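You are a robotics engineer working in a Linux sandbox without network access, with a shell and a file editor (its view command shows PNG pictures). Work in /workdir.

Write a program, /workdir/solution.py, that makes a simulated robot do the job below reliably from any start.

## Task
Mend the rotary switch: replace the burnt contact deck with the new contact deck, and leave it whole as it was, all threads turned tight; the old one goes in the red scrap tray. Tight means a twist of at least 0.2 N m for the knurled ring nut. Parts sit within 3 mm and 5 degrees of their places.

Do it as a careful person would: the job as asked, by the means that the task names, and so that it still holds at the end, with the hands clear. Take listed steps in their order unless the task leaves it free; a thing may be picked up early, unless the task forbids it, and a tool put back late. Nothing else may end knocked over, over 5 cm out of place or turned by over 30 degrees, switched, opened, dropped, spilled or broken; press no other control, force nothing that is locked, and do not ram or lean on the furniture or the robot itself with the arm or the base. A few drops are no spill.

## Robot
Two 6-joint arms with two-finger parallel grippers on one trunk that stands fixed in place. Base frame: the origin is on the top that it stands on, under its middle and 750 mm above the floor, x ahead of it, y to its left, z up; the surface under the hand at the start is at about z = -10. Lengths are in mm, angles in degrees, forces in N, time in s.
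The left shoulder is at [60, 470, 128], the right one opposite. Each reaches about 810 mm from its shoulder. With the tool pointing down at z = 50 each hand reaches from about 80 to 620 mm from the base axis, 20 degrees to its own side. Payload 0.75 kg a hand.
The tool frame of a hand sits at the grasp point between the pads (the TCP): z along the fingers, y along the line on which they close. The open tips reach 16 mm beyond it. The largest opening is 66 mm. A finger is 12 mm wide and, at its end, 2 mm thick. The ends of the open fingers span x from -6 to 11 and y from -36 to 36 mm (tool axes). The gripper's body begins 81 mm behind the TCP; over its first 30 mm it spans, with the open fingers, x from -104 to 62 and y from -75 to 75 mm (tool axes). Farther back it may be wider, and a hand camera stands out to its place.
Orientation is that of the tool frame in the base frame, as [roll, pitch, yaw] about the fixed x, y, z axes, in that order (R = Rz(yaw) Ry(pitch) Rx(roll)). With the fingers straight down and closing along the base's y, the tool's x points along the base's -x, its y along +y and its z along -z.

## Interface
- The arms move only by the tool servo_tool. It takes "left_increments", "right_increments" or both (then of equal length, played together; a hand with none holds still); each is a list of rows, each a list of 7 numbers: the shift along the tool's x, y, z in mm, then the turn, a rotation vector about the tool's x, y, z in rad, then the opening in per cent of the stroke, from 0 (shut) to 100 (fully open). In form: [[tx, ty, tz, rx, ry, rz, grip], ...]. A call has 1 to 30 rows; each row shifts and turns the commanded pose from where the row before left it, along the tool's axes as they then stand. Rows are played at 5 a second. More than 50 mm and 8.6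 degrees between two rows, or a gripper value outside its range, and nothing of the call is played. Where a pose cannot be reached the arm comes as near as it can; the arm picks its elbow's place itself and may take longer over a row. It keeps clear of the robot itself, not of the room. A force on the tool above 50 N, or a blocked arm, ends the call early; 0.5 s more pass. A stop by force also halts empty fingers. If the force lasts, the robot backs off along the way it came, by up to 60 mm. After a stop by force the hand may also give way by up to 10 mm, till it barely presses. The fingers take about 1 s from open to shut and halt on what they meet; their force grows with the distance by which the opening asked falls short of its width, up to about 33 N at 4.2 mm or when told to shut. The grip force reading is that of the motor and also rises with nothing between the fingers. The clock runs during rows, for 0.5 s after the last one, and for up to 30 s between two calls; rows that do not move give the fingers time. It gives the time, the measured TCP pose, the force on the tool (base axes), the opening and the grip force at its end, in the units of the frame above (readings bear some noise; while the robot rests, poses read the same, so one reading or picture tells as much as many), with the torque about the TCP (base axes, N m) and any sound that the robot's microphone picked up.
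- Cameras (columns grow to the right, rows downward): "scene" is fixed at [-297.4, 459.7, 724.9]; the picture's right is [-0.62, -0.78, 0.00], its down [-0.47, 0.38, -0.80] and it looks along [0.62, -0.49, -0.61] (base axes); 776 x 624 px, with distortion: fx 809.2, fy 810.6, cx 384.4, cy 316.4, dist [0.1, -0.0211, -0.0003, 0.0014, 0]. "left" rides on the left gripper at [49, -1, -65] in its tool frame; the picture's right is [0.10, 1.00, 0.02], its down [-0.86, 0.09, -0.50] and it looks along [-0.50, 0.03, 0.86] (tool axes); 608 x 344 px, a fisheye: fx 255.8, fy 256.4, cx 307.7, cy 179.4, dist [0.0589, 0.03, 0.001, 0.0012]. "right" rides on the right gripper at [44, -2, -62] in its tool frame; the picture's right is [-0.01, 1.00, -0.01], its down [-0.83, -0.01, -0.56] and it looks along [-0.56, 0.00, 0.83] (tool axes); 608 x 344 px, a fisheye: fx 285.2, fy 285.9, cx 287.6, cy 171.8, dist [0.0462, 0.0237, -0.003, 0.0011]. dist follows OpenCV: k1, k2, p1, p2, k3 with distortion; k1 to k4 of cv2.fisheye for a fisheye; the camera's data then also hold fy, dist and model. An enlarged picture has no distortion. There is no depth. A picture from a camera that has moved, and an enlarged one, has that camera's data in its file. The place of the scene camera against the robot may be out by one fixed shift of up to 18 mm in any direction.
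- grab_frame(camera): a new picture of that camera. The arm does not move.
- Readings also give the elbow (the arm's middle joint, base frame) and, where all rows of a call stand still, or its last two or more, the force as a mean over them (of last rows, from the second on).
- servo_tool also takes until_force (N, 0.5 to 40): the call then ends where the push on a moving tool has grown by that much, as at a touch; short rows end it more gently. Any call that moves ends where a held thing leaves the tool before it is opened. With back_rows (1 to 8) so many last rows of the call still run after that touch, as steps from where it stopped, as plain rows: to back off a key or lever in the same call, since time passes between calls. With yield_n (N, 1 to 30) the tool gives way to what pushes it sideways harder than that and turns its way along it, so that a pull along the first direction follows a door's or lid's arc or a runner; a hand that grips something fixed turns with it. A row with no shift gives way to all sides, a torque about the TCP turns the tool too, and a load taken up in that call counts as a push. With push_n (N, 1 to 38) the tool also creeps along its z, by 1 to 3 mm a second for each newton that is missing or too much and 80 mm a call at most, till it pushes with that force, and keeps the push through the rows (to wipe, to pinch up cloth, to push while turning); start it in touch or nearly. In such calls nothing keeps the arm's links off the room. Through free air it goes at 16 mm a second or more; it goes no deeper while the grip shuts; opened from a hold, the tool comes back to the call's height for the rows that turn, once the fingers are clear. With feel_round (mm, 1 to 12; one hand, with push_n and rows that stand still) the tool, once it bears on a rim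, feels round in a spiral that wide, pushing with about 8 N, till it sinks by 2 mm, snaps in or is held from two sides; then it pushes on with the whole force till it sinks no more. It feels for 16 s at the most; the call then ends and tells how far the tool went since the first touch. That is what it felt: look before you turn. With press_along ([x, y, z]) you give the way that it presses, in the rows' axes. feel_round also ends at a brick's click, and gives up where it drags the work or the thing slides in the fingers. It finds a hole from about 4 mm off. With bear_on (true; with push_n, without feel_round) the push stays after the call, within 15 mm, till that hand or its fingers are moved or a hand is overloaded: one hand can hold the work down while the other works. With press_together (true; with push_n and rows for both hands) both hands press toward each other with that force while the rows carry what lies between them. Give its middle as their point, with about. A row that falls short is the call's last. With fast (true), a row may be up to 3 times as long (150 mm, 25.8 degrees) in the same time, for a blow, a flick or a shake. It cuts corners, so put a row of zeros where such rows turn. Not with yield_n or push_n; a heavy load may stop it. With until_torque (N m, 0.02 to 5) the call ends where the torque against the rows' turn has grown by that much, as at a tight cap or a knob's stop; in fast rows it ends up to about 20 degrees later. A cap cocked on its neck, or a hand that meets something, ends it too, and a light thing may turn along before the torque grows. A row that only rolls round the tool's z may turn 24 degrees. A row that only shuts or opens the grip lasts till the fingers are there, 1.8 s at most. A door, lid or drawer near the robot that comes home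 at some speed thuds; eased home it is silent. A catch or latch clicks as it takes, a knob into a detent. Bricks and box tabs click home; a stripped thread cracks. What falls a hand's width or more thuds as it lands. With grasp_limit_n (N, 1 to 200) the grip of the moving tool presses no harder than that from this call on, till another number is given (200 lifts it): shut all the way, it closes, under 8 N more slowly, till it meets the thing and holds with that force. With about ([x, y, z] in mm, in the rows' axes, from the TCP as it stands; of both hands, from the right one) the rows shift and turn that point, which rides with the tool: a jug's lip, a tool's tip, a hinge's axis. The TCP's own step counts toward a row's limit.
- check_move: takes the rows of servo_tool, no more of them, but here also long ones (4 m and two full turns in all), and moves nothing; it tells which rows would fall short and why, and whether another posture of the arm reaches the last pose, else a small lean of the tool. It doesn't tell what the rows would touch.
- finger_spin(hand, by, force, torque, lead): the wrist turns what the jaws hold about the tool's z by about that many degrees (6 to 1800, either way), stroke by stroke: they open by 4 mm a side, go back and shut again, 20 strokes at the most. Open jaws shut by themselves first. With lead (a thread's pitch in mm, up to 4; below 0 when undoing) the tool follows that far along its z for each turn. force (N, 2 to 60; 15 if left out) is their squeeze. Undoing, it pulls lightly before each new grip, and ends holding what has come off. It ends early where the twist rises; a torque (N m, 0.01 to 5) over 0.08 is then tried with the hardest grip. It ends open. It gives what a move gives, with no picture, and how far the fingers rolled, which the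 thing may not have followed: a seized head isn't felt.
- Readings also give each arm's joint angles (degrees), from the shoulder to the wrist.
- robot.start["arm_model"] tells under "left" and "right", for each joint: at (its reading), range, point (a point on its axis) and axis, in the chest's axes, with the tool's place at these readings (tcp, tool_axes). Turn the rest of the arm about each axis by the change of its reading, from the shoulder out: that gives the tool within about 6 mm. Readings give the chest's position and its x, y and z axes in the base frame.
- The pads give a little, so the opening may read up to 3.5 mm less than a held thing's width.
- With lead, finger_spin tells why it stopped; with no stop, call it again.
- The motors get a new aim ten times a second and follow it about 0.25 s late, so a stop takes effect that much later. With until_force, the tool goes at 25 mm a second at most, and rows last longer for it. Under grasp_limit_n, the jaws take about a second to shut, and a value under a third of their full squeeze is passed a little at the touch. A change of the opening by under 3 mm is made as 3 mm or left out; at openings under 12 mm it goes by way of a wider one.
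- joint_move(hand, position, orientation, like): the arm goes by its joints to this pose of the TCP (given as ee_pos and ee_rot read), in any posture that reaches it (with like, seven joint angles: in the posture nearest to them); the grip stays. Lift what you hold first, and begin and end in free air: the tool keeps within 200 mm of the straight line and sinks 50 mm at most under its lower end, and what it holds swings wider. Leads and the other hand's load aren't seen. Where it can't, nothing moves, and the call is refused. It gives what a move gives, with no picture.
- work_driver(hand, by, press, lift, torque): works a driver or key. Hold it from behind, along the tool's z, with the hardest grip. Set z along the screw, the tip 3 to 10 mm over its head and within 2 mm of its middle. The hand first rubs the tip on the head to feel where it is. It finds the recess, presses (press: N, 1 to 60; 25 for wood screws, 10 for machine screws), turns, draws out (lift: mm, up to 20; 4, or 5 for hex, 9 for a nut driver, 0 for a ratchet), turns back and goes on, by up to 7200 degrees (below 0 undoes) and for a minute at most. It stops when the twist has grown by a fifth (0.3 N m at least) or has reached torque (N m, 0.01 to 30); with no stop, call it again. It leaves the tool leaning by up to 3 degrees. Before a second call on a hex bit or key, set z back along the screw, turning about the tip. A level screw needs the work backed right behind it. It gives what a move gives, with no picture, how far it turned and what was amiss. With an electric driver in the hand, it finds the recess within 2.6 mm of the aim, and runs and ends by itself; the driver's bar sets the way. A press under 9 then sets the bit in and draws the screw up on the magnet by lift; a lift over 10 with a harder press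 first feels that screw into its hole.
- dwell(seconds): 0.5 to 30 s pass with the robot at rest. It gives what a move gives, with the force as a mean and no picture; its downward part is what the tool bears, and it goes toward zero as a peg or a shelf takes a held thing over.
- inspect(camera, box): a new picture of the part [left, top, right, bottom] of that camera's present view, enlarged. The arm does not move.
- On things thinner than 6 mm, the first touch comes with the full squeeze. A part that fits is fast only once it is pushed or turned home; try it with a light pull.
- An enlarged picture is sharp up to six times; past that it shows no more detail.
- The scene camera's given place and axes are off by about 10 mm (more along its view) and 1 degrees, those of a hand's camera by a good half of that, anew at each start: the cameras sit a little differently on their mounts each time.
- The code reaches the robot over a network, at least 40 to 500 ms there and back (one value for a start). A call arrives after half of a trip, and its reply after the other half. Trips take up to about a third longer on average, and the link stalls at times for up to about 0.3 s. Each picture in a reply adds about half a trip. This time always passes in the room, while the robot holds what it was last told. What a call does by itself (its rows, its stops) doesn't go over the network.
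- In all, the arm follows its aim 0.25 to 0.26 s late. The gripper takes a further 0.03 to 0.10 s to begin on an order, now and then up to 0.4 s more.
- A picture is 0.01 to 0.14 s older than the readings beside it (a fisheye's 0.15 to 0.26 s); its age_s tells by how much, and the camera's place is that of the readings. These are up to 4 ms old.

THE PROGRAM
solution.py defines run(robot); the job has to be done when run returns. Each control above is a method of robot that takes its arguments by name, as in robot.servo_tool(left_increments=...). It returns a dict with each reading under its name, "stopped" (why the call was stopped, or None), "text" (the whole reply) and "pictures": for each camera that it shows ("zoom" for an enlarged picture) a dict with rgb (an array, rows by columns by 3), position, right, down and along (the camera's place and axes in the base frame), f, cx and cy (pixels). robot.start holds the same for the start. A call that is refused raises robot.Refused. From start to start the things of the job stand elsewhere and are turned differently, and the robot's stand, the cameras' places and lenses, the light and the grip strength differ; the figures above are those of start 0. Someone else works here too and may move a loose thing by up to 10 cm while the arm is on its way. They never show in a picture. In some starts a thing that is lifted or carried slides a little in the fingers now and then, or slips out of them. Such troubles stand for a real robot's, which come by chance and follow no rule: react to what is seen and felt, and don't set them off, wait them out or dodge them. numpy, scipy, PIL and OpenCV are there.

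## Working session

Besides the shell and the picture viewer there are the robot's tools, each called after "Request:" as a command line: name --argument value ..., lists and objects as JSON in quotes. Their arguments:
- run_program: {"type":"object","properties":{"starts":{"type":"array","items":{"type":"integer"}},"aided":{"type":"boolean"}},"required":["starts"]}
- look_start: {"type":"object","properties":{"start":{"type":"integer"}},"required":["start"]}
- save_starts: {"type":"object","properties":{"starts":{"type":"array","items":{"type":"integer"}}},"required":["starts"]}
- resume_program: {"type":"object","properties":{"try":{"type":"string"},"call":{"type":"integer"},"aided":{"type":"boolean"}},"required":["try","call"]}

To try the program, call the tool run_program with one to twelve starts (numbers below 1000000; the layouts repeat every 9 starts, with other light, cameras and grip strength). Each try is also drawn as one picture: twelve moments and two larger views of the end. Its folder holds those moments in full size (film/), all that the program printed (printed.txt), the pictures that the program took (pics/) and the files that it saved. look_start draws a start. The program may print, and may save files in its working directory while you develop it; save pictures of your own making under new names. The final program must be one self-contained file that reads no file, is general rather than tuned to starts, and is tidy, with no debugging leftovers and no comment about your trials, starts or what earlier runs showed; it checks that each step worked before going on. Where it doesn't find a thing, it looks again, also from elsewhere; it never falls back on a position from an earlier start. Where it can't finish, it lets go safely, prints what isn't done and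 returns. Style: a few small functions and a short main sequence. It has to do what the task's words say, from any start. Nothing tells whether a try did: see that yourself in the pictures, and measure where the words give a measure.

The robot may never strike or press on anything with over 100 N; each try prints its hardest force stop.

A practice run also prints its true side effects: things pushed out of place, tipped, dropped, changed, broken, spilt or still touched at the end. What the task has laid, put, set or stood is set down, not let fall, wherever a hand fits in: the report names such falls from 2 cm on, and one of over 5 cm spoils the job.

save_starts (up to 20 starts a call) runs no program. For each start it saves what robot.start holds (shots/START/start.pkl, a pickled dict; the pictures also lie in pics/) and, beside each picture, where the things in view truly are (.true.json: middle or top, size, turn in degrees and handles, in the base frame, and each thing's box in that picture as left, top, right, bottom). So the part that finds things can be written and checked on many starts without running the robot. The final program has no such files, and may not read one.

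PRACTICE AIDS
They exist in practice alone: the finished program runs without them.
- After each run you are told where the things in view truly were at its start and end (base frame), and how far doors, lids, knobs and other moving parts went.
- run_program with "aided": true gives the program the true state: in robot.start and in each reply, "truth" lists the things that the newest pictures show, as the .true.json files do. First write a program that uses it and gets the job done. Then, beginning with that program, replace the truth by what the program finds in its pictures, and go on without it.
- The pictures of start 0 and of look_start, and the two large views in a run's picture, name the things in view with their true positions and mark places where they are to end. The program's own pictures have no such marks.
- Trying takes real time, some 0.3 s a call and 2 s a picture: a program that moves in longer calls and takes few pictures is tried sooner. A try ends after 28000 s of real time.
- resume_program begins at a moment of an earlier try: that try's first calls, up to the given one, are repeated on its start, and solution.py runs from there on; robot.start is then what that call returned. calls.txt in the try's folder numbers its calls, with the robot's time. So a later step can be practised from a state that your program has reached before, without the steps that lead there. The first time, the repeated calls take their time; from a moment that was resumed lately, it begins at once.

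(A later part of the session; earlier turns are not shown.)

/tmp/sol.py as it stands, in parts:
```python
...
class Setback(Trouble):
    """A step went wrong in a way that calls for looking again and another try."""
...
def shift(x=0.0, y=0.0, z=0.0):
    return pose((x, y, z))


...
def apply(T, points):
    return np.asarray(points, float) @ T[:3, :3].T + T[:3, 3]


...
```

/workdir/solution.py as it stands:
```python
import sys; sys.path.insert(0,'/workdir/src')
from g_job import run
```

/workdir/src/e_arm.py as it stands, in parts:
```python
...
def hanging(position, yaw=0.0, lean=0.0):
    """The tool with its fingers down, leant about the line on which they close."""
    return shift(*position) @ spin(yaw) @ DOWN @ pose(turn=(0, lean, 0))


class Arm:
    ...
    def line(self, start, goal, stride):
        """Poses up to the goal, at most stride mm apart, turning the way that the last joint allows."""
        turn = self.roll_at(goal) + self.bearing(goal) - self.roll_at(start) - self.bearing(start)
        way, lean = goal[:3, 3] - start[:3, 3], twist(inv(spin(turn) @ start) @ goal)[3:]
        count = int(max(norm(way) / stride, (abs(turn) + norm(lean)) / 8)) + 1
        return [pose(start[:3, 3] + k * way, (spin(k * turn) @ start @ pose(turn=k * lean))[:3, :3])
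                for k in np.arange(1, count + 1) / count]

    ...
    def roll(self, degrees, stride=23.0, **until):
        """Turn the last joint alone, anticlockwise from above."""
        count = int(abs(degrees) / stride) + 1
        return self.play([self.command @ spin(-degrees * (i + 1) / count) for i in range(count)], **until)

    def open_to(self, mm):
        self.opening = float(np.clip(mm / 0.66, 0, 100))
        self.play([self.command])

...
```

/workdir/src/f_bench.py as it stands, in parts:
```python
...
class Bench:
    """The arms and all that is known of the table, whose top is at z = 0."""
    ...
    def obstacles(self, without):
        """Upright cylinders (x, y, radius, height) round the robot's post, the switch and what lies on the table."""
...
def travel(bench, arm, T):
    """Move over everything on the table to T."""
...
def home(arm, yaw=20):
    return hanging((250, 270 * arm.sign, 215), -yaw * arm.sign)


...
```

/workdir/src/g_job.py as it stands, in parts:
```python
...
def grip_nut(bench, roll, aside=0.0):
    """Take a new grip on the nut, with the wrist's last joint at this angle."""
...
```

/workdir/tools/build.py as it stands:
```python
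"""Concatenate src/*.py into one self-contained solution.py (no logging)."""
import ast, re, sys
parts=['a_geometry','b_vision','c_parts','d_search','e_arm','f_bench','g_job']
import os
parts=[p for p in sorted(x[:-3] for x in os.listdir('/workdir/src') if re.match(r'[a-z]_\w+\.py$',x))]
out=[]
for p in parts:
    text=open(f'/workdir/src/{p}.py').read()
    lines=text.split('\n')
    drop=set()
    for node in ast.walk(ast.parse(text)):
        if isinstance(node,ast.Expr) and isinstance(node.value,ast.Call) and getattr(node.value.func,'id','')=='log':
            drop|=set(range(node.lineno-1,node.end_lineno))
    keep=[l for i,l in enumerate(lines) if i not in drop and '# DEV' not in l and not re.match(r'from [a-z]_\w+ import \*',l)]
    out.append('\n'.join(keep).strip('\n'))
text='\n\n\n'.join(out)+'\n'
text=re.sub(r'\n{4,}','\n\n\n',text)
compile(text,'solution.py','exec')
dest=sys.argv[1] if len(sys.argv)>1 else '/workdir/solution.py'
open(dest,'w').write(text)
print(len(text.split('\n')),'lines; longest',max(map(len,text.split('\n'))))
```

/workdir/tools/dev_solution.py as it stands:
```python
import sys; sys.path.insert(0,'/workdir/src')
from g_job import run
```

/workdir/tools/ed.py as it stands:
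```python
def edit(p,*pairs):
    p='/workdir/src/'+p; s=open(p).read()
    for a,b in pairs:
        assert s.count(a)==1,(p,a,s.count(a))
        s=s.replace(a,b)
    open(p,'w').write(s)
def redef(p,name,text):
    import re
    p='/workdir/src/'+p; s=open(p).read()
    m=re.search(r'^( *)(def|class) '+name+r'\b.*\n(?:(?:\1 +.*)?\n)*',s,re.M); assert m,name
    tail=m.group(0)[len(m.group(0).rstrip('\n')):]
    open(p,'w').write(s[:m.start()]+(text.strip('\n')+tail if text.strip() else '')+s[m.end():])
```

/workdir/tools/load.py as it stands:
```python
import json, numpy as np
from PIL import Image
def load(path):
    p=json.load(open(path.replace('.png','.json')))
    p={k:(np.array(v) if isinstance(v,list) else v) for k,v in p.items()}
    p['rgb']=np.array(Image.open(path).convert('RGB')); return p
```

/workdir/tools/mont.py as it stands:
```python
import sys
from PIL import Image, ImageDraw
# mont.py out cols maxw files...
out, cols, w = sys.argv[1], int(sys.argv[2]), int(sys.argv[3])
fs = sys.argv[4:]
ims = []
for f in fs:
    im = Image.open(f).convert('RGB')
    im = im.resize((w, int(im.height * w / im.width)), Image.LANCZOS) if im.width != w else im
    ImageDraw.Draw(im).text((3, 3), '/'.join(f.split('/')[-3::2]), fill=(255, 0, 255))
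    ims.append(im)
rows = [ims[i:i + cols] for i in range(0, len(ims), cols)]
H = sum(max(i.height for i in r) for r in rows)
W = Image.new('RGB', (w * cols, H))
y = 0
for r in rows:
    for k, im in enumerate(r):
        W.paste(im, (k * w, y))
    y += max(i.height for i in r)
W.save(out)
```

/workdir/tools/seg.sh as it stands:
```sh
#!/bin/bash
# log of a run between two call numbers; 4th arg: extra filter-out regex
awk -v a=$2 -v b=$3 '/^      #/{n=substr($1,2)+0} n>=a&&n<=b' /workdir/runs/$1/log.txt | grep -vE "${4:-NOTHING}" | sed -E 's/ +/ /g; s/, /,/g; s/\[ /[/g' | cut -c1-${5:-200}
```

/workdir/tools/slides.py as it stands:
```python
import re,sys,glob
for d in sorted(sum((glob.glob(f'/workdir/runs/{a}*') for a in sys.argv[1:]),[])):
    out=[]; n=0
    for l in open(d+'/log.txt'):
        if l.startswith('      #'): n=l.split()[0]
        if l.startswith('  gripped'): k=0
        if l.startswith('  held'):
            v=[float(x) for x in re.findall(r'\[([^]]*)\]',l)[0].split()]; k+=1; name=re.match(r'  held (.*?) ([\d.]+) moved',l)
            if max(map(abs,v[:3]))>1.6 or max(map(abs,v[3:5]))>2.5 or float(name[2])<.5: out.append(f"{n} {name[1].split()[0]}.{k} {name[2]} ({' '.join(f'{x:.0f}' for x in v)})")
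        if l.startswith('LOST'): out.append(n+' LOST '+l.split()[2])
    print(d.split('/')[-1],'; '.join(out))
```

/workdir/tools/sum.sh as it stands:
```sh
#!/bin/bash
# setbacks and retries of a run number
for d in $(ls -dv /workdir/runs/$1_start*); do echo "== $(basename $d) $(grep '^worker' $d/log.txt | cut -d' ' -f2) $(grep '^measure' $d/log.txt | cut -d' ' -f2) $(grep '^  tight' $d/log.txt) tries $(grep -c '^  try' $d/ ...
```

```bash
cd /workdir && tools/seg.sh 025_start21 140 158 'picture' 230
```

```text
 #140 l t181.1 n2 [297.8,16.2,88.8] [176.5,-1.3,-36.5] F [11.3,-18.4,1.3] M [0.15,0.08,-0.03] w 40.8
 glide [0.08 -0.56 0.66 -0.1 -0.22 0.52] miss [0.2 0.48 -1.19 -0.08 0.32 -0.02] [0.06 -0.22 0.15 -0.07 -0.25 0.1 ] lead [-0.18 -0.37 0.15 0.31 0.04 -0.19 0.13 1.07 0.47 0.15 0.25 0.11]
 #141 l t182.3 n1 [296.6,15.4,88.7] [176.2,-1.5,-36.5] F [10.6,-19.9,2.3] M [0.13,0.22,-0.01] w 25.9
 #142 l t185.7 n14 [295.9,14.9,89.2] [179.0,-4.1,-87.4] F [7.2,-15.7,0.5] M [0.3,0.02,-0.02] w 25.1
 stroke -0.01 25.1 [1.25 -1.56 91.01]
 #143 l t186.7 n1 [297.9,16.0,89.5] [179.0,-4.0,-86.7] F [6.3,-12.7,-1.5] M [-0.3,-0.14,-0.02] w 41.0
 #144 l t190.1 n14 [297.5,18.1,89.2] [176.7,-1.4,-36.6] F [4.8,-8.7,-1.3] M [0.1,0.16,0.06] w 41.0
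 #145 l t191.1 n2 [297.5,16.2,90.0] [176.5,-1.8,-36.6] F [-5.4,12.2,-4.9] M [-0.25,-0.13,0.0] w 41.0
 glide [0.05 0.19 -0.46 0.16 -0.04 0.02] miss [0.41 0.23 0. -0.07 -0.18 -0.02] [-0.05 0.2 -0.34 0.14 0.28 -0.06] lead [-0.2 -0.37 -0.03 0.39 0.19 -0.22 0.13 1.07 0.5 0.16 0.27 0.11]
 #146 l t192.1 n1 [296.9,15.1,92.4] [176.2,-1.7,-36.6] F [-8.8,15.3,-1.2] M [-0.18,-0.23,0.02] w 25.7
 #147 l t195.7 n14 [296.2,14.9,93.4] [178.8,-3.9,-87.1] F [-3.1,7.2,1.1] M [0.33,0.3,-0.08] w 25.1
 stroke -0.05 25.1 [1.18 -1.27 95.21]
 #148 l t196.8 n1 [296.4,14.7,93.4] [178.9,-4.0,-86.8] F [-3.7,7.4,-2.0] M [0.29,0.13,0.02] w 41.0
 #149 l t200.2 n14 [296.9,13.6,93.8] [176.1,-2.0,-36.9] F [5.7,-11.4,3.2] M [0.22,0.24,0.01] w 41.0
 #150 l t201.2 n2 [298.4,17.6,89.3] [176.3,-1.5,-36.8] F [6.2,-13.0,2.9] M [0.24,0.2,0.03] w 41.0
 glide [-0.14 0.18 0.41 -0.15 -0.12 -0.12] miss [0.55 1.93 -0.59 0.13 0.14 0.13] [0.24 0.18 -0.46 -0.2 0.19 0.18] lead [-0.08 -0.37 -0.26 0.29 0.29 -0.14 0.11 1.07 0.48 0.17 0.26 0.1 ]
 #151 l t202.2 n2 [297.7,16.9,91.7] [176.7,-1.6,-36.8] F [-4.6,10.0,-5.0] M [-0.15,-0.01,0.02] w 41.0
 glide [0.24 0.18 -0.46 -0.2 0.19 0.18] miss [0.63 0.81 1.74 -0.27 0.04 0.12] [-0.03 0.18 0.03 0.24 -0.35 -0.22] lead [-0.09 -0.37 -0.24 0.39 0.13 -0.23 0.1 1.07 0.47 0.17 0.23 0.08]
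 #152 l t203.2 n2 [296.4,16.2,91.8] [176.4,-1.4,-36.8] F [-6.5,11.1,-3.4] M [0.18,0.02,0.02] w 41.0
 glide [-0.03 0.18 0.03 0.24 -0.35 -0.22] miss [1.25 -0.55 1.78 0.03 0.24 0.14] [-0.06 0.14 0.1 -0.12 -0.45 -0.17] lead [-0.11 -0.37 -0.2 0.34 -0.04 -0.3 0.11 1.07 0.48 0.15 0.26 0.09]
 #153 l t204.2 n2 [298.7,16.8,91.6] [176.6,-1.8,-36.9] F [1.2,-1.1,2.2] M [0.23,0.22,-0.01] w 41.0
 glide [-0.06 0.14 0.1 -0.12 -0.45 -0.17] miss [-0.23 1.33 1.65 -0.16 -0.16 0.01] [0.07 0.22 -0.06 0.22 -0.08 -0. ] lead [-0.08 -0.37 -0.23 0.42 -0.07 -0.3 0.1 1.07 0.47 0.14 0.26 0.09]
 #154 l t205.2 n2 [298.1,15.5,88.5] [176.3,-1.6,-36.8] F [-7.9,13.9,-1.0] M [0.22,0.05,-0.02] w 41.0
 glide [0.07 0.22 -0.06 0.22 -0.08 -0. ] miss [-0.44 0.12 -1.53 0.13 0.04 0.12] [0.08 -0.15 -0.05 -0.15 0.21 0. ] lead [-0.05 -0.47 -0.23 0.36 0.02 -0.3 0.11 1.07 0.47 0.13 0.25 0.09]
 #155 l t206.6 n1 [297.7,14.3,91.5] [176.4,-1.7,-37.0] F [1.8,-3.7,4.3] M [0.08,0.12,-0.05] w 25.1 stopped in row 1 (left hand): the force on the tool passed its limit at 50 N (the readings are from after the stop); the commanded 
SETBACK stopped in row 1 (left hand): the force on the tool passed its limit at 50 N (the readings are from after the stop); the commanded pose is now the measured one
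STEP take_off ring nut
 #157 l t209.2 n1 [298.2,13.8,90.4] [176.3,-1.9,-37.0] F [4.7,-9.5,3.6] M [0.27,0.16,0.05] w 38.9
 #158 l t211.7 n10 [296.7,16.2,130.2] [177.1,-0.1,-37.2] F [-1.5,2.4,-8.5] M [-0.3,-0.1,0.04] w 38.9
```

```bash
cd /workdir && for r in 025_start21 025_start24; do awk '/^STEP screw_on/{p=1} /^STEP put_on knob/{p=0} p' runs/$r/log.txt | grep -E '^  (stroke|stop|tight|spindle|down)|ramp|SETBACK|torque grew' | sed -E 's/ +/ /g; s/stopped in row ([0-9]+).*/row \1/' | awk '/ramp/{printf "%s ", $2; next} {print}' | cut -c1-260; echo; done
```

```text
 down [ 0.85 0.1 77.69 0.06 -0.16 -0.16] 78.84 [ 7.1 -12.2 14.7]
 spindle ring nut 0.86 [ 0.22 -0.65 6.71 0.19 0.1 -0.24]
 stroke 0.06 25.9 [ 1.76 0.49 90.31]
 stroke 0.08 26.7 [ 0.9 -1.15 92.71]
 stroke 0.04 26.7 [ 0.31 -1.69 92.51]
 stroke 0.04 24.8 [ 1.61 0.25 92.41]
 #566 l t736.3 n26 [296.2, 15.9, 88.7] [177.2, 2.9, 32.6] F [4.4, -8.4, 5.7] M [0.34, 0.12, -0.07] w 24.8 row 21
 stop -0.06 -84.88
0.05 -0.02 0.09 0.01 -0.0 0.03 -0.01 0.08 0.03 0.04 0.07 0.02 0.07 0.04 0.02 0.08 0.04 0.05 0.04 0.04 0.02 0.09 0.02 0.06 0.03 0.05 0.01 0.06 0.04 0.03 0.08 0.08 0.07 0.06 0.07 0.1 0.06 0.05 0.08 0.08 SETBACK the ring nut doesn't come tight
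 spindle ring nut 0.78 [-0.7 -1.13 2.07 0.29 -0.12 0.03]
 stroke 0.05 24.8 [-0.74 -1.74 90.45]
 #650 l t831.6 n26 [296.7, 15.7, 88.7] [177.6, 2.3, 18.7] F [2.0, -2.3, 2.3] M [0.14, 0.05, -0.49] w 25.1 row 23
 stop -0.48 -98.82
0.38 0.38 0.26 0.27 0.23 0.1 -0.02 -0.02 0.15 0.34 0.41  tight 0.41 0.06 0.32
 spindle ring nut 0.97 [-0.74 -0.58 0.7 0.19 -0.19 -0.16]

 down [ 1.26 0.3 80.51 0.12 -0.28 -0.13] 77.03 [ 9.6 -13.1 17.4]
 down [-0.28 1.29 74.41 0.21 0.13 -0.44] 77.03 [ 4.1 -4.7 13. ]
 spindle ring nut 0.67 [ 0.08 -0.89 6.9 0.34 0.06 0.03]
 #583 l t722.6 n26 [307.5, 12.9, 84.6] [177.7, 2.8, -11.5] F [5.9, -11.0, 5.2] M [0.36, 0.11, -0.1] w 25.9 row 25
 stop -0.08 -129.94
0.09 0.06 0.04 0.06 0.1 0.06 0.04 0.04 0.05 0.08 -0.0 0.06 0.07 0.01 0.06 0.08 0.03 0.04 0.02 0.05 0.06 0.01 0.09 0.02 0.06 0.05 0.07 0.04 0.07 0.09 0.06 0.08 0.04 0.05 0.06 0.03 0.03 0.06 0.05 0.09 SETBACK the ring nut doesn't come tight
 spindle ring nut 0.77 [ 0.11 -0.85 6.75 0.15 0.01 -0.12]
 stroke 0.05 25.3 [-0.22 -0.2 90.59]
 stroke 0.08 24.6 [-0.12 -0.19 88.49]
 stroke 0.01 25.0 [-0.32 0.29 88.39]
 stroke 0.11 25.6 [-0.24 -0.11 89.99]
 stroke 0.06 25.9 [-0.32 0.29 90.99]
 stroke 0.05 26.2 [-0.18 0.11 89.89]
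 #691 l t877.3 n26 [308.7, 12.6, 87.8] [-177.3, -1.5, 157.7] F [5.4, -7.8, 2.3] M [0.62, 0.12, -0.33] w 26.6 row 12
 stop -0.3 39.16
0.38 0.43  tight 0.43 0.06 0.36
 spindle ring nut 0.85 [ 0.13 -0.72 1.26 0.11 -0.04 -0.01]
```

```bash
cd /workdir && for d in runs/02[235]*; do echo -n "$(basename $d): "; awk '/^pick/{s=substr($2,1,1) substr($3,1,2)} /^  gripped/{printf "%s %.1f | ", s, $2-$3}' $d/log.txt; echo; done; grep -h '^  stop' runs/02[235]*/log.txt | awk '{printf "%s ",$2}'; sed -n 300,310p runs/025_start25/calls.txt | cut -c1-300
```

```text
022_start10: lkn -0.5 | lri -0.6 | lsc -0.8 | lbu -0.8 | rbu -0.8 | lne -0.8 | lsc -0.9 | lri -1.6 | lkn -0.5 | 
022_start11: rkn -0.3 | rri -1.7 | rsc -0.6 | rbu -0.4 | rne -0.4 | rsc -0.8 | rri -1.7 | rkn -0.5 | 
022_start12: rkn -0.5 | 
022_start13: lkn -0.4 | lri -1.8 | lsc -0.3 | lbu -0.4 | rbu -0.4 | lne -0.6 | lsc -0.8 | lri -1.8 | lkn -0.4 | 
022_start14: lkn -0.3 | lri 0.0 | lsc -0.3 | lbu -0.4 | rbu -0.4 | lne -0.4 | lsc -0.7 | lri -2.0 | lkn -0.3 | 
022_start15: rkn -0.3 | rri -0.7 | rri -1.3 | rsc -0.3 | rbu -0.2 | rne -0.2 | rsc 0.1 | rri -1.7 | rkn -0.3 | 
022_start16: lkn -0.4 | lri -1.4 | lsc -0.5 | rbu -0.4 | lne -0.4 | lsc -0.2 | lri -1.7 | lkn -0.4 | 
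022_start17: lkn -0.5 | lri -0.8 | lsc -0.7 | lbu -0.6 | rbu -0.6 | lne -0.6 | lsc -0.7 | lri -1.7 | lkn -0.5 | 
022_start9: lkn -0.6 | lri -0.6 | lsc -0.9 | lbu -0.5 | rbu -0.5 | lne -0.5 | lsc -0.6 | lri -1.1 | lkn 7.5 | lkn -0.6 | 
023_start12: lkn -0.5 | lri -0.1 | lsc -1.1 | rbu -0.9 | lne -0.9 | lsc -1.5 | lri -2.0 | lkn -0.5 | 
023_start13: lkn -0.5 | lri -1.5 | lsc -0.7 | lbu -0.5 | rbu -0.5 | lne -0.5 | lsc -0.9 | lsc -0.7 | lri -1.8 | lkn -0.5 | 
023_start16: lkn -0.4 | lri -1.4 | lsc -0.5 | rbu -0.4 | lne -0.4 | lsc -0.2 | lri -1.7 | lkn -0.4 | 
023_start19: lkn -0.5 | lri -0.1 | lsc -1.0 | lbu -0.6 | rbu -0.6 | lne -0.6 | lsc -0.7 | lri -0.1 | lkn -0.5 | lkn -0.5 | 
023_start20: rkn -0.5 | rri -1.3 | rsc -1.0 | rbu -0.9 | rne -0.6 | rsc -0.8 | rri -1.9 | rkn -0.6 | 
023_start24: lkn -0.4 | lri -1.4 | lri -0.8 | lsc -0.5 | rbu -0.5 | rne -0.5 | lne -0.5 | lsc -0.8 | lri -1.1 | lkn -0.4 | 
025_start18: lkn -0.5 | lri 0.0 | lsc -0.9 | lbu -0.6 | rbu -0.6 | lne -0.6 | lsc -0.9 | lri 0.0 | lkn -0.5 | 
025_start19: lkn -0.5 | lri -0.1 | lsc -0.8 | lbu -0.6 | rbu -0.7 | lne -0.6 | lsc -0.8 | lri 0.1 | lkn -0.5 | 
025_start21: lkn -0.6 | lri -0.5 | lsc -1.6 | rbu -1.0 | lne -1.5 | lsc -1.3 | lri -0.3 | lkn -0.6 | 
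025_start22: lkn -0.5 | lri -0.1 | lsc -0.9 | lbu -0.3 | rbu -0.3 | lne -0.3 | lsc -0.5 | lri -0.1 | lkn -0.5 | 
025_start23: lkn -0.6 | lri 0.1 | lsc -1.0 | lbu -0.8 | rbu -0.5 | lne -0.8 | lsc -0.6 | lri 0.1 | lkn -0.6 | 
025_start24: lkn -0.4 | lri -1.8 | lsc -0.3 | rbu -0.4 | rne -0.4 | lne -0.4 | lsc -0.6 | lri -1.4 | lkn -0.4 | 
025_start25: lkn -0.2 | lri -0.3 | lsc -0.2 | rbu -0.2 | rbu -0.2 | rbu -0.2 | rne -0.2 | rne -0.2 | lne -0.2 | lsc -0.2 | lri 0.5 | lkn -0.2 | 
025_start26: lkn -0.4 | lri -0.0 | lsc -0.9 | lbu -1.0 | rbu -1.0 | lne -0.6 | lsc -0.9 | lri -0.4 | lkn -0.4 | 
-0.47 -0.28 -0.08 -0.38 -0.35 -0.38 -0.26 -0.09 -0.54 -0.26 -0.13 -0.26 -0.32 -0.23 -0.33 -0.4 -0.37 -0.06 -0.48 -0.3 -0.35 -0.08 -0.3 -0.5 -0.19 300 439.0 s servo_tool
301 440.2 s servo_tool
302 442.0 s servo_tool
303 444.2 s servo_tool
304 445.1 s servo_tool
305 446.1 s servo_tool
306 447.0 s servo_tool
307 449.6 s servo_tool
308 451.3 s dwell
309 452.2 s servo_tool
310 453.1 s servo_tool
```

```bash
cd /workdir && cat > /tmp/e2.py <<'EOF'
import sys; sys.path.insert(0,'/workdir/tools')
from ed import *
redef('g_job.py','run_down','''
def nip_up(bench, running):
    """Turn the nut on in small steps; tells whether its twist got well over the 0.2 N m that is asked."""
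    arm = bench.worker
    for aim in (0.36, 0.32, 0.28, 0.25):
        grip_nut(bench, 15, 2)
        twists = []
        while len(twists) < 10:
            arm.roll(-3)
            twists.append(arm.torque - running)
            log('     ramp', arm.torque)
            if twists[-1] > aim:
                log('  tight', arm.torque, running, aim)
                return True
        if max(twists) < 0.1:
            break
    return False
''')
redef('g_job.py','tighten','''
def tighten(bench):
    """Run the nut down until its twist rises over what the wrist's friction reads as, and nip it up."""
    arm, running = bench.worker, [0.06]
    for _ in range(13):
        grip_nut(bench, 155)
        if arm.roll(-310, 12, until_torque=0.2):
            running.append(arm.torque)
            log('  stroke', arm.torque, arm.width, (inv(bench.switch) @ arm.tool)[:3, 3])
        elif nip_up(bench, np.median(running)):
            return arm.open_to(bench.nut.span + 14)
    raise Setback("the ring nut doesn't come tight")
''')
EOF
python /tmp/e2.py; python - <<'EOF'
import pickle,numpy as np
s=pickle.load(open('/workdir/shots/0/start.pkl','rb'))
for side in ('left','right'):
    m=s['arm_model'][side]
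    for k in m: print(side,k,np.round(m[k],2).tolist())
EOF
python tools/build.py
```

```text
left at [51.05, 13.22, 0.01, 68.06, -0.01, 99.57, 50.93]
left range [[-175.0, 175.0], [-104.0, 70.0], [0.0, 0.0], [2.0, 178.0], [-175.0, 175.0], [-105.0, 126.0], [-175.0, 175.0]]
left point [[60.0, 470.0, -48.0], [60.0, 470.0, 0.0], [60.0, 470.0, 0.0], [139.6, 371.6, 278.5], [263.8, 217.8, 308.8], [325.9, 140.9, 324.0], [325.0, 142.2, 219.2]]
left axis [[0.0, 0.0, -1.0], [0.78, 0.63, 0.0], [0.0, 0.0, 0.0], [0.78, 0.63, 0.0], [-0.62, 0.77, -0.15], [0.78, 0.63, 0.0], [0.01, -0.01, 1.0]]
1162 lines; longest 129Traceback (most recent call last):
  File "<stdin>", line 5, in <module>
    return _wrapfunc(a, 'round', decimals=decimals, out=out)
    return _wrapit(obj, method, *args, **kwds)
    result = getattr(arr, method)(*args, **kwds)
numpy._core._exceptions._UFuncOutputCastingError: Cannot cast ufunc 'multiply' output from dtype('float64') to dtype('bool') with casting rule 'same_kind'
```

Request:
run_program --starts '[100,101]'

```text
start 100: the program ran to its end; ended at 814 s after 548 calls; force stops 0; side effects: none; picture: runs/026_start100/film.png
truly, at the start (base frame, mm): new contact deck middle [185.0, -53.0, 2.0], turned -48.0 degrees; scale plate middle [296.0, 90.0, 61.0], turned -84.0 degrees; knurled ring nut middle [296.0, 90.0, 72.0], turned -5.0 degrees; pointer knob middle [297.0, 90.0, 90.0], turned -84.0 degrees; burnt contact deck middle [296.0, 90.0, 50.0], turned -84.0 degrees; red scrap tray top [277.0, -198.0, -2.0], turned -100.0 degrees; red scrap tray middle [277.0, -198.0, 6.0], turned -100.0 degrees; switch leaflet middle [552.0, 61.0, 122.0], turned -89.0 degrees
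truly, at the end (base frame, mm): new contact deck middle [185.0, -53.0, 2.0], turned -48.0 degrees; scale plate middle [346.0, 224.0, -2.0], turned -80.0 degrees; knurled ring nut middle [263.0, 212.0, -1.0], turned -27.0 degrees; pointer knob middle [177.0, 113.0, 7.0], turned -90.0 degrees; burnt contact deck middle [82.0, 62.0, 2.0], turned -77.0 degrees; red scrap tray top [277.0, -198.0, -2.0], turned -100.0 degrees; red scrap tray middle [277.0, -198.0, 6.0], turned -100.0 degrees; switch leaflet middle [552.0, 61.0, 122.0], turned -89.0 degrees
Stopped: a pose is out of reach. Not done: scrap burnt deck, put_on new deck, put_on scale plate, screw_on ring nut, put_on knob

start 101: the program ran to its end; ended at 882 s after 635 calls; force stops 0; side effects: none; picture: runs/026_start101/film.png
truly, at the start (base frame, mm): new contact deck middle [242.0, -172.0, -1.0], turned -74.0 degrees; scale plate middle [307.0, -19.0, 60.0], turned -104.0 degrees; knurled ring nut middle [307.0, -19.0, 70.0], turned -162.0 degrees; pointer knob middle [308.0, -19.0, 89.0], turned -104.0 degrees; burnt contact deck middle [307.0, -19.0, 48.0], turned -104.0 degrees; red scrap tray top [246.0, -361.0, -5.0], turned -79.0 degrees; switch leaflet middle [533.0, 47.0, 132.0], turned -95.0 degrees; red scrap tray middle [246.0, -361.0, 2.0], turned -79.0 degrees
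truly, at the end (base frame, mm): new contact deck middle [307.0, -19.0, 48.0], turned -104.0 degrees; scale plate middle [307.0, -19.0, 60.0], turned -102.0 degrees; knurled ring nut middle [307.0, -19.0, 69.0], turned 39.0 degrees; pointer knob middle [308.0, -19.0, 89.0], turned -104.0 degrees; burnt contact deck middle [237.0, -364.0, 3.0], turned -170.0 degrees; red scrap tray top [246.0, -361.0, -5.0], turned -79.0 degrees; red scrap tray middle [246.0, -361.0, 2.0], turned -79.0 degrees; switch leaflet middle [533.0, 47.0, 132.0], turned -95.0 degrees
```

View /workdir/runs/026_start100/film.png

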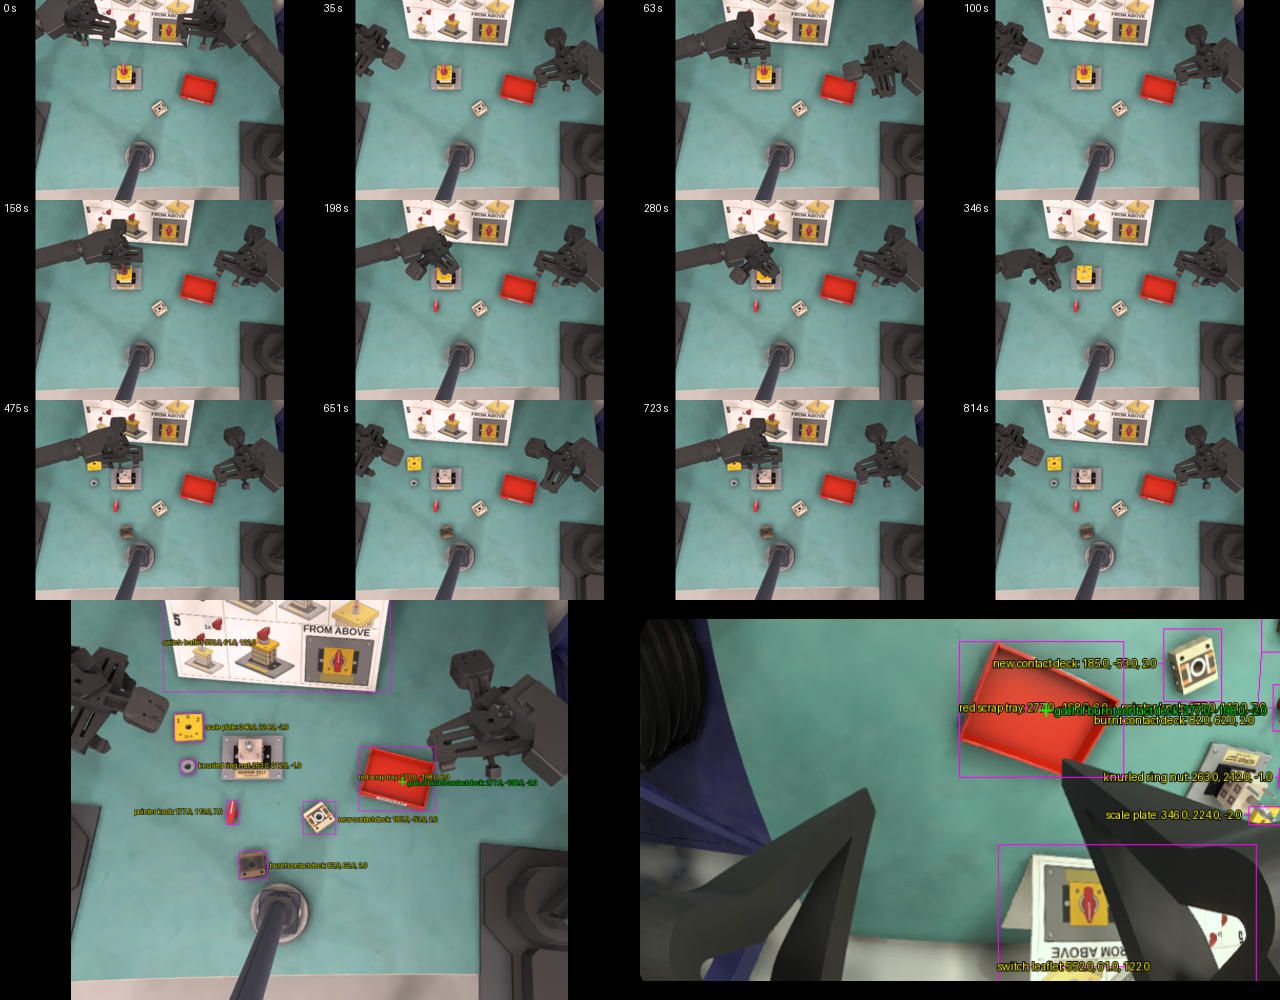

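```bash
cd /workdir && cp tools/dev_solution.py solution.py; awk '$1>285' runs/026_start100/calls.txt | awk '{printf "%s:%s ", $1, substr($4,1,2)}' | cut -c1-2500; ls runs/026_start100/pics | wc -l
```

```text
286:in 287:se 288:dw 289:in 290:se 291:se 292:se 293:se 294:se 295:se 296:se 297:se 298:se 299:se 300:dw 301:in 302:se 303:se 304:se 305:dw 306:in 307:se 308:se 309:se 310:se 311:se 312:se 313:se 314:se 315:se 316:se 317:se 318:se 319:se 320:se 321:se 322:se 323:se 324:se 325:dw 326:in 327:dw 328:se 329:se 330:dw 331:se 332:se 333:se 334:se 335:se 336:se 337:se 338:se 339:dw 340:in 341:dw 342:in 343:se 344:se 345:se 346:se 347:dw 348:gr 349:se 350:dw 351:gr 352:se 353:dw 354:gr 355:se 356:dw 357:gr 358:se 359:dw 360:gr 361:se 362:dw 363:gr 364:se 365:dw 366:gr 367:se 368:dw 369:gr 370:se 371:se 372:se 373:dw 374:in 375:se 376:dw 377:se 378:se 379:dw 380:se 381:se 382:se 383:se 384:se 385:se 386:se 387:se 388:dw 389:in 390:se 391:se 392:se 393:dw 394:in 395:se 396:dw 397:se 398:se 399:dw 400:se 401:se 402:se 403:se 404:se 405:se 406:se 407:se 408:dw 409:in 410:dw 411:se 412:se 413:dw 414:se 415:se 416:se 417:se 418:se 419:se 420:dw 421:in 422:dw 423:in 424:se 425:se 426:se 427:se 428:dw 429:gr 430:se 431:dw 432:gr 433:se 434:dw 435:gr 436:se 437:dw 438:gr 439:se 440:dw 441:gr 442:se 443:dw 444:gr 445:se 446:dw 447:gr 448:se 449:dw 450:gr 451:se 452:se 453:se 454:dw 455:in 456:se 457:se 458:se 459:se 460:se 461:dw 462:in 463:se 464:se 465:se 466:se 467:se 468:se 469:dw 470:se 471:se 472:dw 473:se 474:se 475:se 476:se 477:se 478:se 479:se 480:se 481:dw 482:in 483:dw 484:se 485:se 486:dw 487:se 488:se 489:se 490:se 491:se 492:se 493:dw 494:in 495:dw 496:in 497:se 498:se 499:se 500:se 501:dw 502:gr 503:se 504:dw 505:gr 506:se 507:dw 508:gr 509:se 510:dw 511:gr 512:se 513:dw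 514:gr 515:se 516:dw 517:gr 518:se 519:dw 520:gr 521:se 522:dw 523:gr 524:se 525:se 526:se 527:dw 528:in 529:se 530:se 531:se 532:se 533:se 534:se 535:dw 536:in 537:se 538:se 539:se 540:dw 541:se 542:se 543:dw 544:se 545:se 546:se 547:se 548:se 
180
```

```bash
cd /workdir && cat > solution.py <<'EOF'
import sys; sys.path.insert(0,'/workdir/src')
from g_job import *
import pickle
def run(robot):
    bench=Bench(robot); out=[]
    for arm in bench.arms: travel(bench,arm,home(arm))
    for arm in bench.arms[1:]:
      for z in (15,65,155):
        for y in (-120,-60,0,60):
          for yaw in range(0,360,30):
            c=arm.command; P=arm.line(c,hanging((230,y,z),yaw),400); P=[P[len(P)//3],P[2*len(P)//3],P[-1]]+[hanging((x,y,z),yaw) for x in range(220,-1,-10)]
            rows=[arm.row(T) for T in P]; arm.command=c
            out.append((z,y,yaw,robot.check_move(right_increments=rows)['text']))
    pickle.dump(out,open('post.pkl','wb'))
    print(out[0][3][:600]); print(out[30][3][:900])
EOF
```

```text
(no output)
```

Request:
run_program --starts '[1]' --aided true

```text
start 1: the program ran to its end; ended at 37 s after 148 calls; force stops 0; side effects: none; picture: runs/027_start1/film.png
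truly, at the start (base frame, mm): new contact deck middle [185.0, -53.0, 2.0], turned -48.0 degrees; scale plate middle [296.0, 90.0, 61.0], turned -84.0 degrees; knurled ring nut middle [296.0, 90.0, 72.0], turned -5.0 degrees; pointer knob middle [297.0, 90.0, 90.0], turned -84.0 degrees; burnt contact deck middle [296.0, 90.0, 50.0], turned -84.0 degrees; red scrap tray top [277.0, -198.0, -2.0], turned -100.0 degrees; red scrap tray middle [277.0, -198.0, 6.0], turned -100.0 degrees; switch leaflet middle [552.0, 61.0, 122.0], turned -89.0 degrees
truly, at the end (base frame, mm): new contact deck middle [185.0, -53.0, 2.0], turned -48.0 degrees; scale plate middle [296.0, 90.0, 61.0], turned -84.0 degrees; knurled ring nut middle [296.0, 90.0, 72.0], turned -5.0 degrees; pointer knob middle [297.0, 90.0, 90.0], turned -84.0 degrees; burnt contact deck middle [296.0, 90.0, 50.0], turned -84.0 degrees; red scrap tray top [277.0, -198.0, -2.0], turned -100.0 degrees; red scrap tray middle [277.0, -198.0, 6.0], turned -100.0 degrees; switch leaflet middle [552.0, 61.0, 122.0], turned -89.0 degrees
every row is in reach
right hand would fall short: row 15, 16, 17, 18, 19, 20, 21, 22, 23, 24, 25, 26 (row 15: the arm would meet the robot's body; short by 11.0 mm and 0.0 degrees; no clear posture reaches the last pose from here)
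```

```bash
cd /workdir && cp tools/dev_solution.py solution.py; cat > /tmp/p.py <<'EOF'
import sys; sys.path.insert(0,'/workdir/tools')
from ov import *
out=pickle.load(open('/workdir/runs/027_start1/post.pkl','rb'))
b=Bench(FakeRobot); b.switch=shift(900,0,0); arm=b.arms[1]
def mine(y,z,yaw):
    x0,y0,r,top=b.obstacles(None).T
    for x in range(220,-1,-10):
        p=apply(hanging((x,y,z),yaw),HAND)[:,None]
        if np.minimum(r-np.hypot(p[...,0]-x0,p[...,1]-y0),top-p[...,2]).max()+8>0: return x
    return -1
import itertools
print(' '*10,*[f'{a:9d}' for a in range(0,360,30)])
for (z,y),g in itertools.groupby(out,key=lambda o:o[:2]):
    row=[]
    for _,_,yaw,t in g:
        m=re.search(r'\(row (\d+): ([^;]*)',t)
        row.append((f"{260-10*int(m[1])}{'' if 'body' in m[2] else m[2][0].upper()}" if m else '-')+f'/{mine(y,z+8,yaw)}')
    print(f'{z:4d} {y:5d}',*[f'{r:>9s}' for r in row])
EOF
python /tmp/p.py
```

```text
                   0        30        60        90       120       150       180       210       240       270       300       330
  15  -120      -/30      -/30      -/-1     20/40     40/70       -/0      -/30      -/30       -/0    70J/40      -/40       -/0
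  15   -60    60/100    80/100    80/100    80/100     70/80   100/120     60/70    80/100    80/100   80J/100    50/100    60/100
  15     0    80/120    70/120   100/120   100/120   100/120     70/90   110/130     70/90   100/120   100/120   100/120    70/120
  15    60    60/100    40/100    50/100    70/100    80/100    80/100     60/70   100/120     70/80   90J/100    80/100    80/100
  65  -120      -/-1      -/-1      -/-1      0/40     20/70      -/-1      -/-1      -/-1      -/-1    80J/-1      -/-1      -/-1
  65   -60     40/60     60/80     60/80      0/50     50/80    80/120     40/50     60/80     50/80    80J/60     30/70     30/70
  65     0     50/80     40/80    70/100    70/100    70/100     50/90   100/130     50/90    70/100   80J/100    70/100     50/80
  65    60     40/60     10/70     30/70     10/60     50/80     50/80     40/50    80/120     50/80    90J/50     50/80     50/80
 155  -120      -/-1      -/-1      -/-1      -/40      -/70      -/-1      -/-1      -/-1      -/-1    80J/-1      -/-1      -/-1
 155   -60      0/40     20/80     20/80      -/40     20/80    50/120      0/40     20/80     20/80    80J/40      0/70      -/70
 155     0     30/80     10/80    40/100    40/100    40/100     30/90    70/130     20/90    40/100   90J/100    40/100      0/80
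 155    60      0/40      -/70      0/70      -/40     20/80     20/80      0/40    50/120     20/80    90J/40     20/80     20/80
```

Request:
run_program --starts '[100,102]' --aided true

```text
start 100: the program ran to its end; ended at 898 s after 678 calls; force stops 0; side effects: none; picture: runs/028_start100/film.png
truly, at the start (base frame, mm): new contact deck middle [185.0, -53.0, 2.0], turned -48.0 degrees; scale plate middle [296.0, 90.0, 61.0], turned -84.0 degrees; knurled ring nut middle [296.0, 90.0, 72.0], turned -5.0 degrees; pointer knob middle [297.0, 90.0, 90.0], turned -84.0 degrees; burnt contact deck middle [296.0, 90.0, 50.0], turned -84.0 degrees; red scrap tray top [277.0, -198.0, -2.0], turned -100.0 degrees; red scrap tray middle [277.0, -198.0, 6.0], turned -100.0 degrees; switch leaflet middle [552.0, 61.0, 122.0], turned -89.0 degrees
truly, at the end (base frame, mm): new contact deck middle [296.0, 90.0, 50.0], turned -85.0 degrees; scale plate middle [296.0, 90.0, 61.0], turned -84.0 degrees; knurled ring nut middle [296.0, 90.0, 71.0], turned -34.0 degrees; pointer knob middle [297.0, 90.0, 90.0], turned -84.0 degrees; burnt contact deck middle [275.0, -196.0, 5.0], turned 170.0 degrees; red scrap tray top [277.0, -198.0, -2.0], turned -100.0 degrees; red scrap tray middle [277.0, -198.0, 6.0], turned -100.0 degrees; switch leaflet middle [552.0, 61.0, 122.0], turned -89.0 degrees

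start 102: the program ran to its end; ended at 826 s after 686 calls; force stops 0; side effects: none; picture: runs/028_start102/film.png
truly, at the start (base frame, mm): new contact deck middle [114.0, -14.0, 5.0], turned -70.0 degrees; scale plate middle [305.0, 25.0, 65.0], turned -102.0 degrees; knurled ring nut middle [305.0, 25.0, 75.0], turned 155.0 degrees; pointer knob middle [306.0, 25.0, 94.0], turned -102.0 degrees; burnt contact deck middle [305.0, 25.0, 54.0], turned -102.0 degrees; red scrap tray top [335.0, -136.0, 2.0], turned -99.0 degrees; red scrap tray middle [335.0, -136.0, 10.0], turned -99.0 degrees; switch leaflet middle [592.0, 64.0, 121.0], turned -100.0 degrees
truly, at the end (base frame, mm): new contact deck middle [304.0, 25.0, 54.0], turned -102.0 degrees; scale plate middle [304.0, 25.0, 65.0], turned -102.0 degrees; knurled ring nut middle [305.0, 25.0, 75.0], turned 174.0 degrees; pointer knob middle [306.0, 25.0, 94.0], turned -102.0 degrees; burnt contact deck middle [336.0, -144.0, 9.0], turned 169.0 degrees; red scrap tray top [335.0, -136.0, 2.0], turned -99.0 degrees; red scrap tray middle [335.0, -136.0, 10.0], turned -99.0 degrees; switch leaflet middle [592.0, 64.0, 121.0], turned -100.0 degrees
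```

```bash
cd /workdir && tools/sum.sh 028; for d in runs/02[58]*; do echo -n "$(basename $d): "; grep '^put_down' $d/log.txt | sed -E 's/\[ */[/; s/ +/ /g' | awk '{for(i=1;i<=NF;i++) if($i~/^\[/){printf "%s%s %.0f,%.0f,%.0f | ", substr($2,1,1), substr($3,1,2), substr($i,2), $(i+1), $(i+5)}}'; echo; done; python tools/slides.py 028
```

```text
== 028_start100 left 0.99   tight 0.56 0.06 0.36 tries 4
== 028_start102 left 1.0   tight 0.48 0.03 0.36 tries 4
025_start18: lkn 184,112,-90 | lri 276,236,-140 | lsc 196,208,-80 | lbu 148,44,-80 | rbu 289,-185,-177 | 
025_start19: lkn 292,196,-90 | lri 172,108,-150 | lsc 196,192,-80 | lbu 152,40,-80 | rbu 270,-200,170 | 
025_start21: lkn 240,136,-110 | lri 152,104,-140 | lsc 320,192,-100 | rbu 332,-152,170 | 
025_start22: lkn 216,224,-80 | lri 148,172,-160 | lsc 284,208,-70 | lbu 148,48,-110 | rbu 368,-171,-179 | 
025_start23: lkn 176,108,-90 | lri 288,204,-140 | lsc 200,204,-80 | lbu 212,-36,-90 | rbu 390,-260,-156 | 
025_start24: lkn 248,140,-100 | lri 160,104,-160 | lsc 324,196,-100 | rbu 441,-277,142 | rne 168,12,-80 | 
025_start25: lkn 248,140,-100 | lri 324,196,-160 | lsc 160,104,-100 | rbu 366,-238,165 | rne 204,8,-100 | rne 204,8,-100 | 
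025_start26: lkn 172,108,-90 | lri 292,212,-140 | lsc 208,200,-80 | lbu 156,20,-90 | rbu 408,-156,-178 | 
028_start100: lkn 172,108,-90 | lri 284,208,-140 | lsc 200,200,-80 | lbu 152,32,-80 | rbu 270,-200,170 | 
028_start102: lkn 208,120,-110 | lri 292,168,-160 | lsc 216,212,-100 | rbu 333,-156,169 | 
028_start100 #215 ring.1 0.97 (-0 4 -3 -1 -0 0); #459 scale.1 0.72 (2 -0 -1 0 1 0); #464 scale.2 0.8 (-0 -0 -1 -0 3 0)
028_start102 #114 knob.1 0.86 (-0 0 -0 -3 0 -0); #218 ring.1 0.91 (-0 1 -3 0 0 0)
```

```bash
cd /workdir && python - <<'EOF'
import glob
calls=[l.split() for l in open('runs/026_start100/calls.txt') if l.split()[-1] in('inspect','grab_frame')]
pn=sorted([f for f in glob.glob('runs/026_start100/pics/*.png') if '/000_' not in f],key=lambda f:int(f.split('/')[-1].split('_')[0]))
M={int(c[0]):p for c,p in zip(calls,pn)}; print(len(calls),len(pn))
import subprocess
subprocess.run(['python','tools/mont.py','/tmp/a.png','4','330']+[M[n] for n in (289,301,306,326,374,389,409,536)])
EOF
```

```text
87 87
```

View /tmp/a.png

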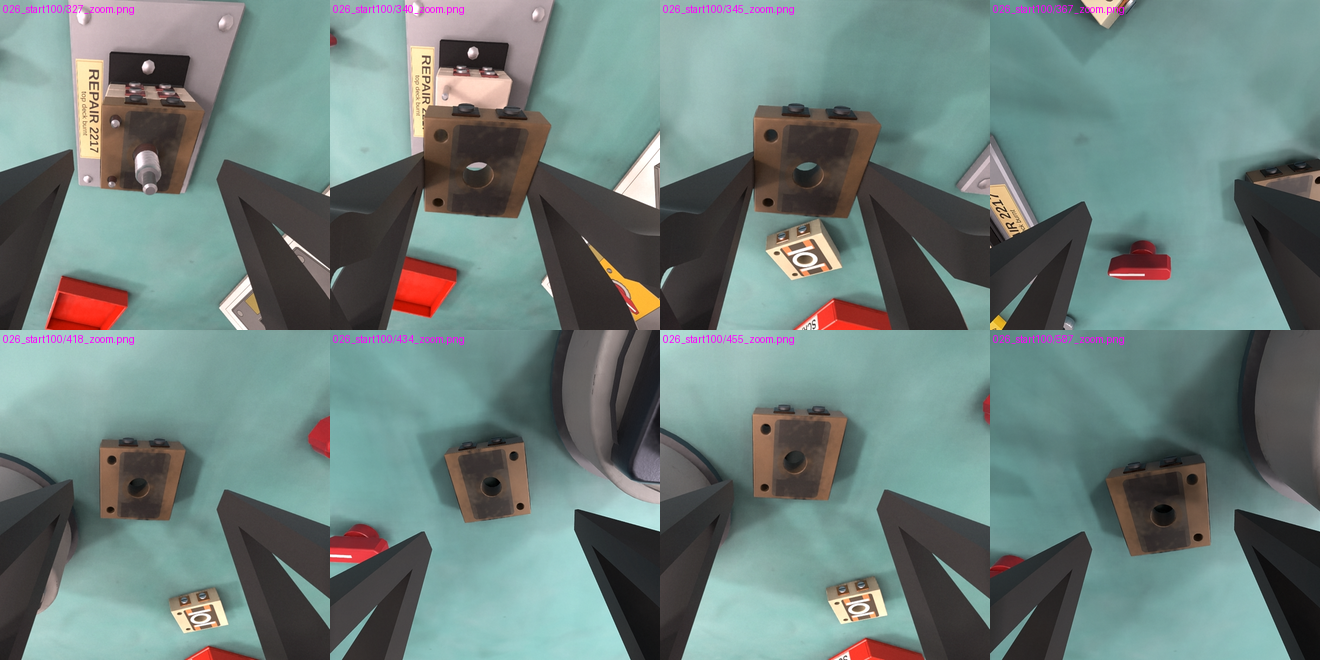

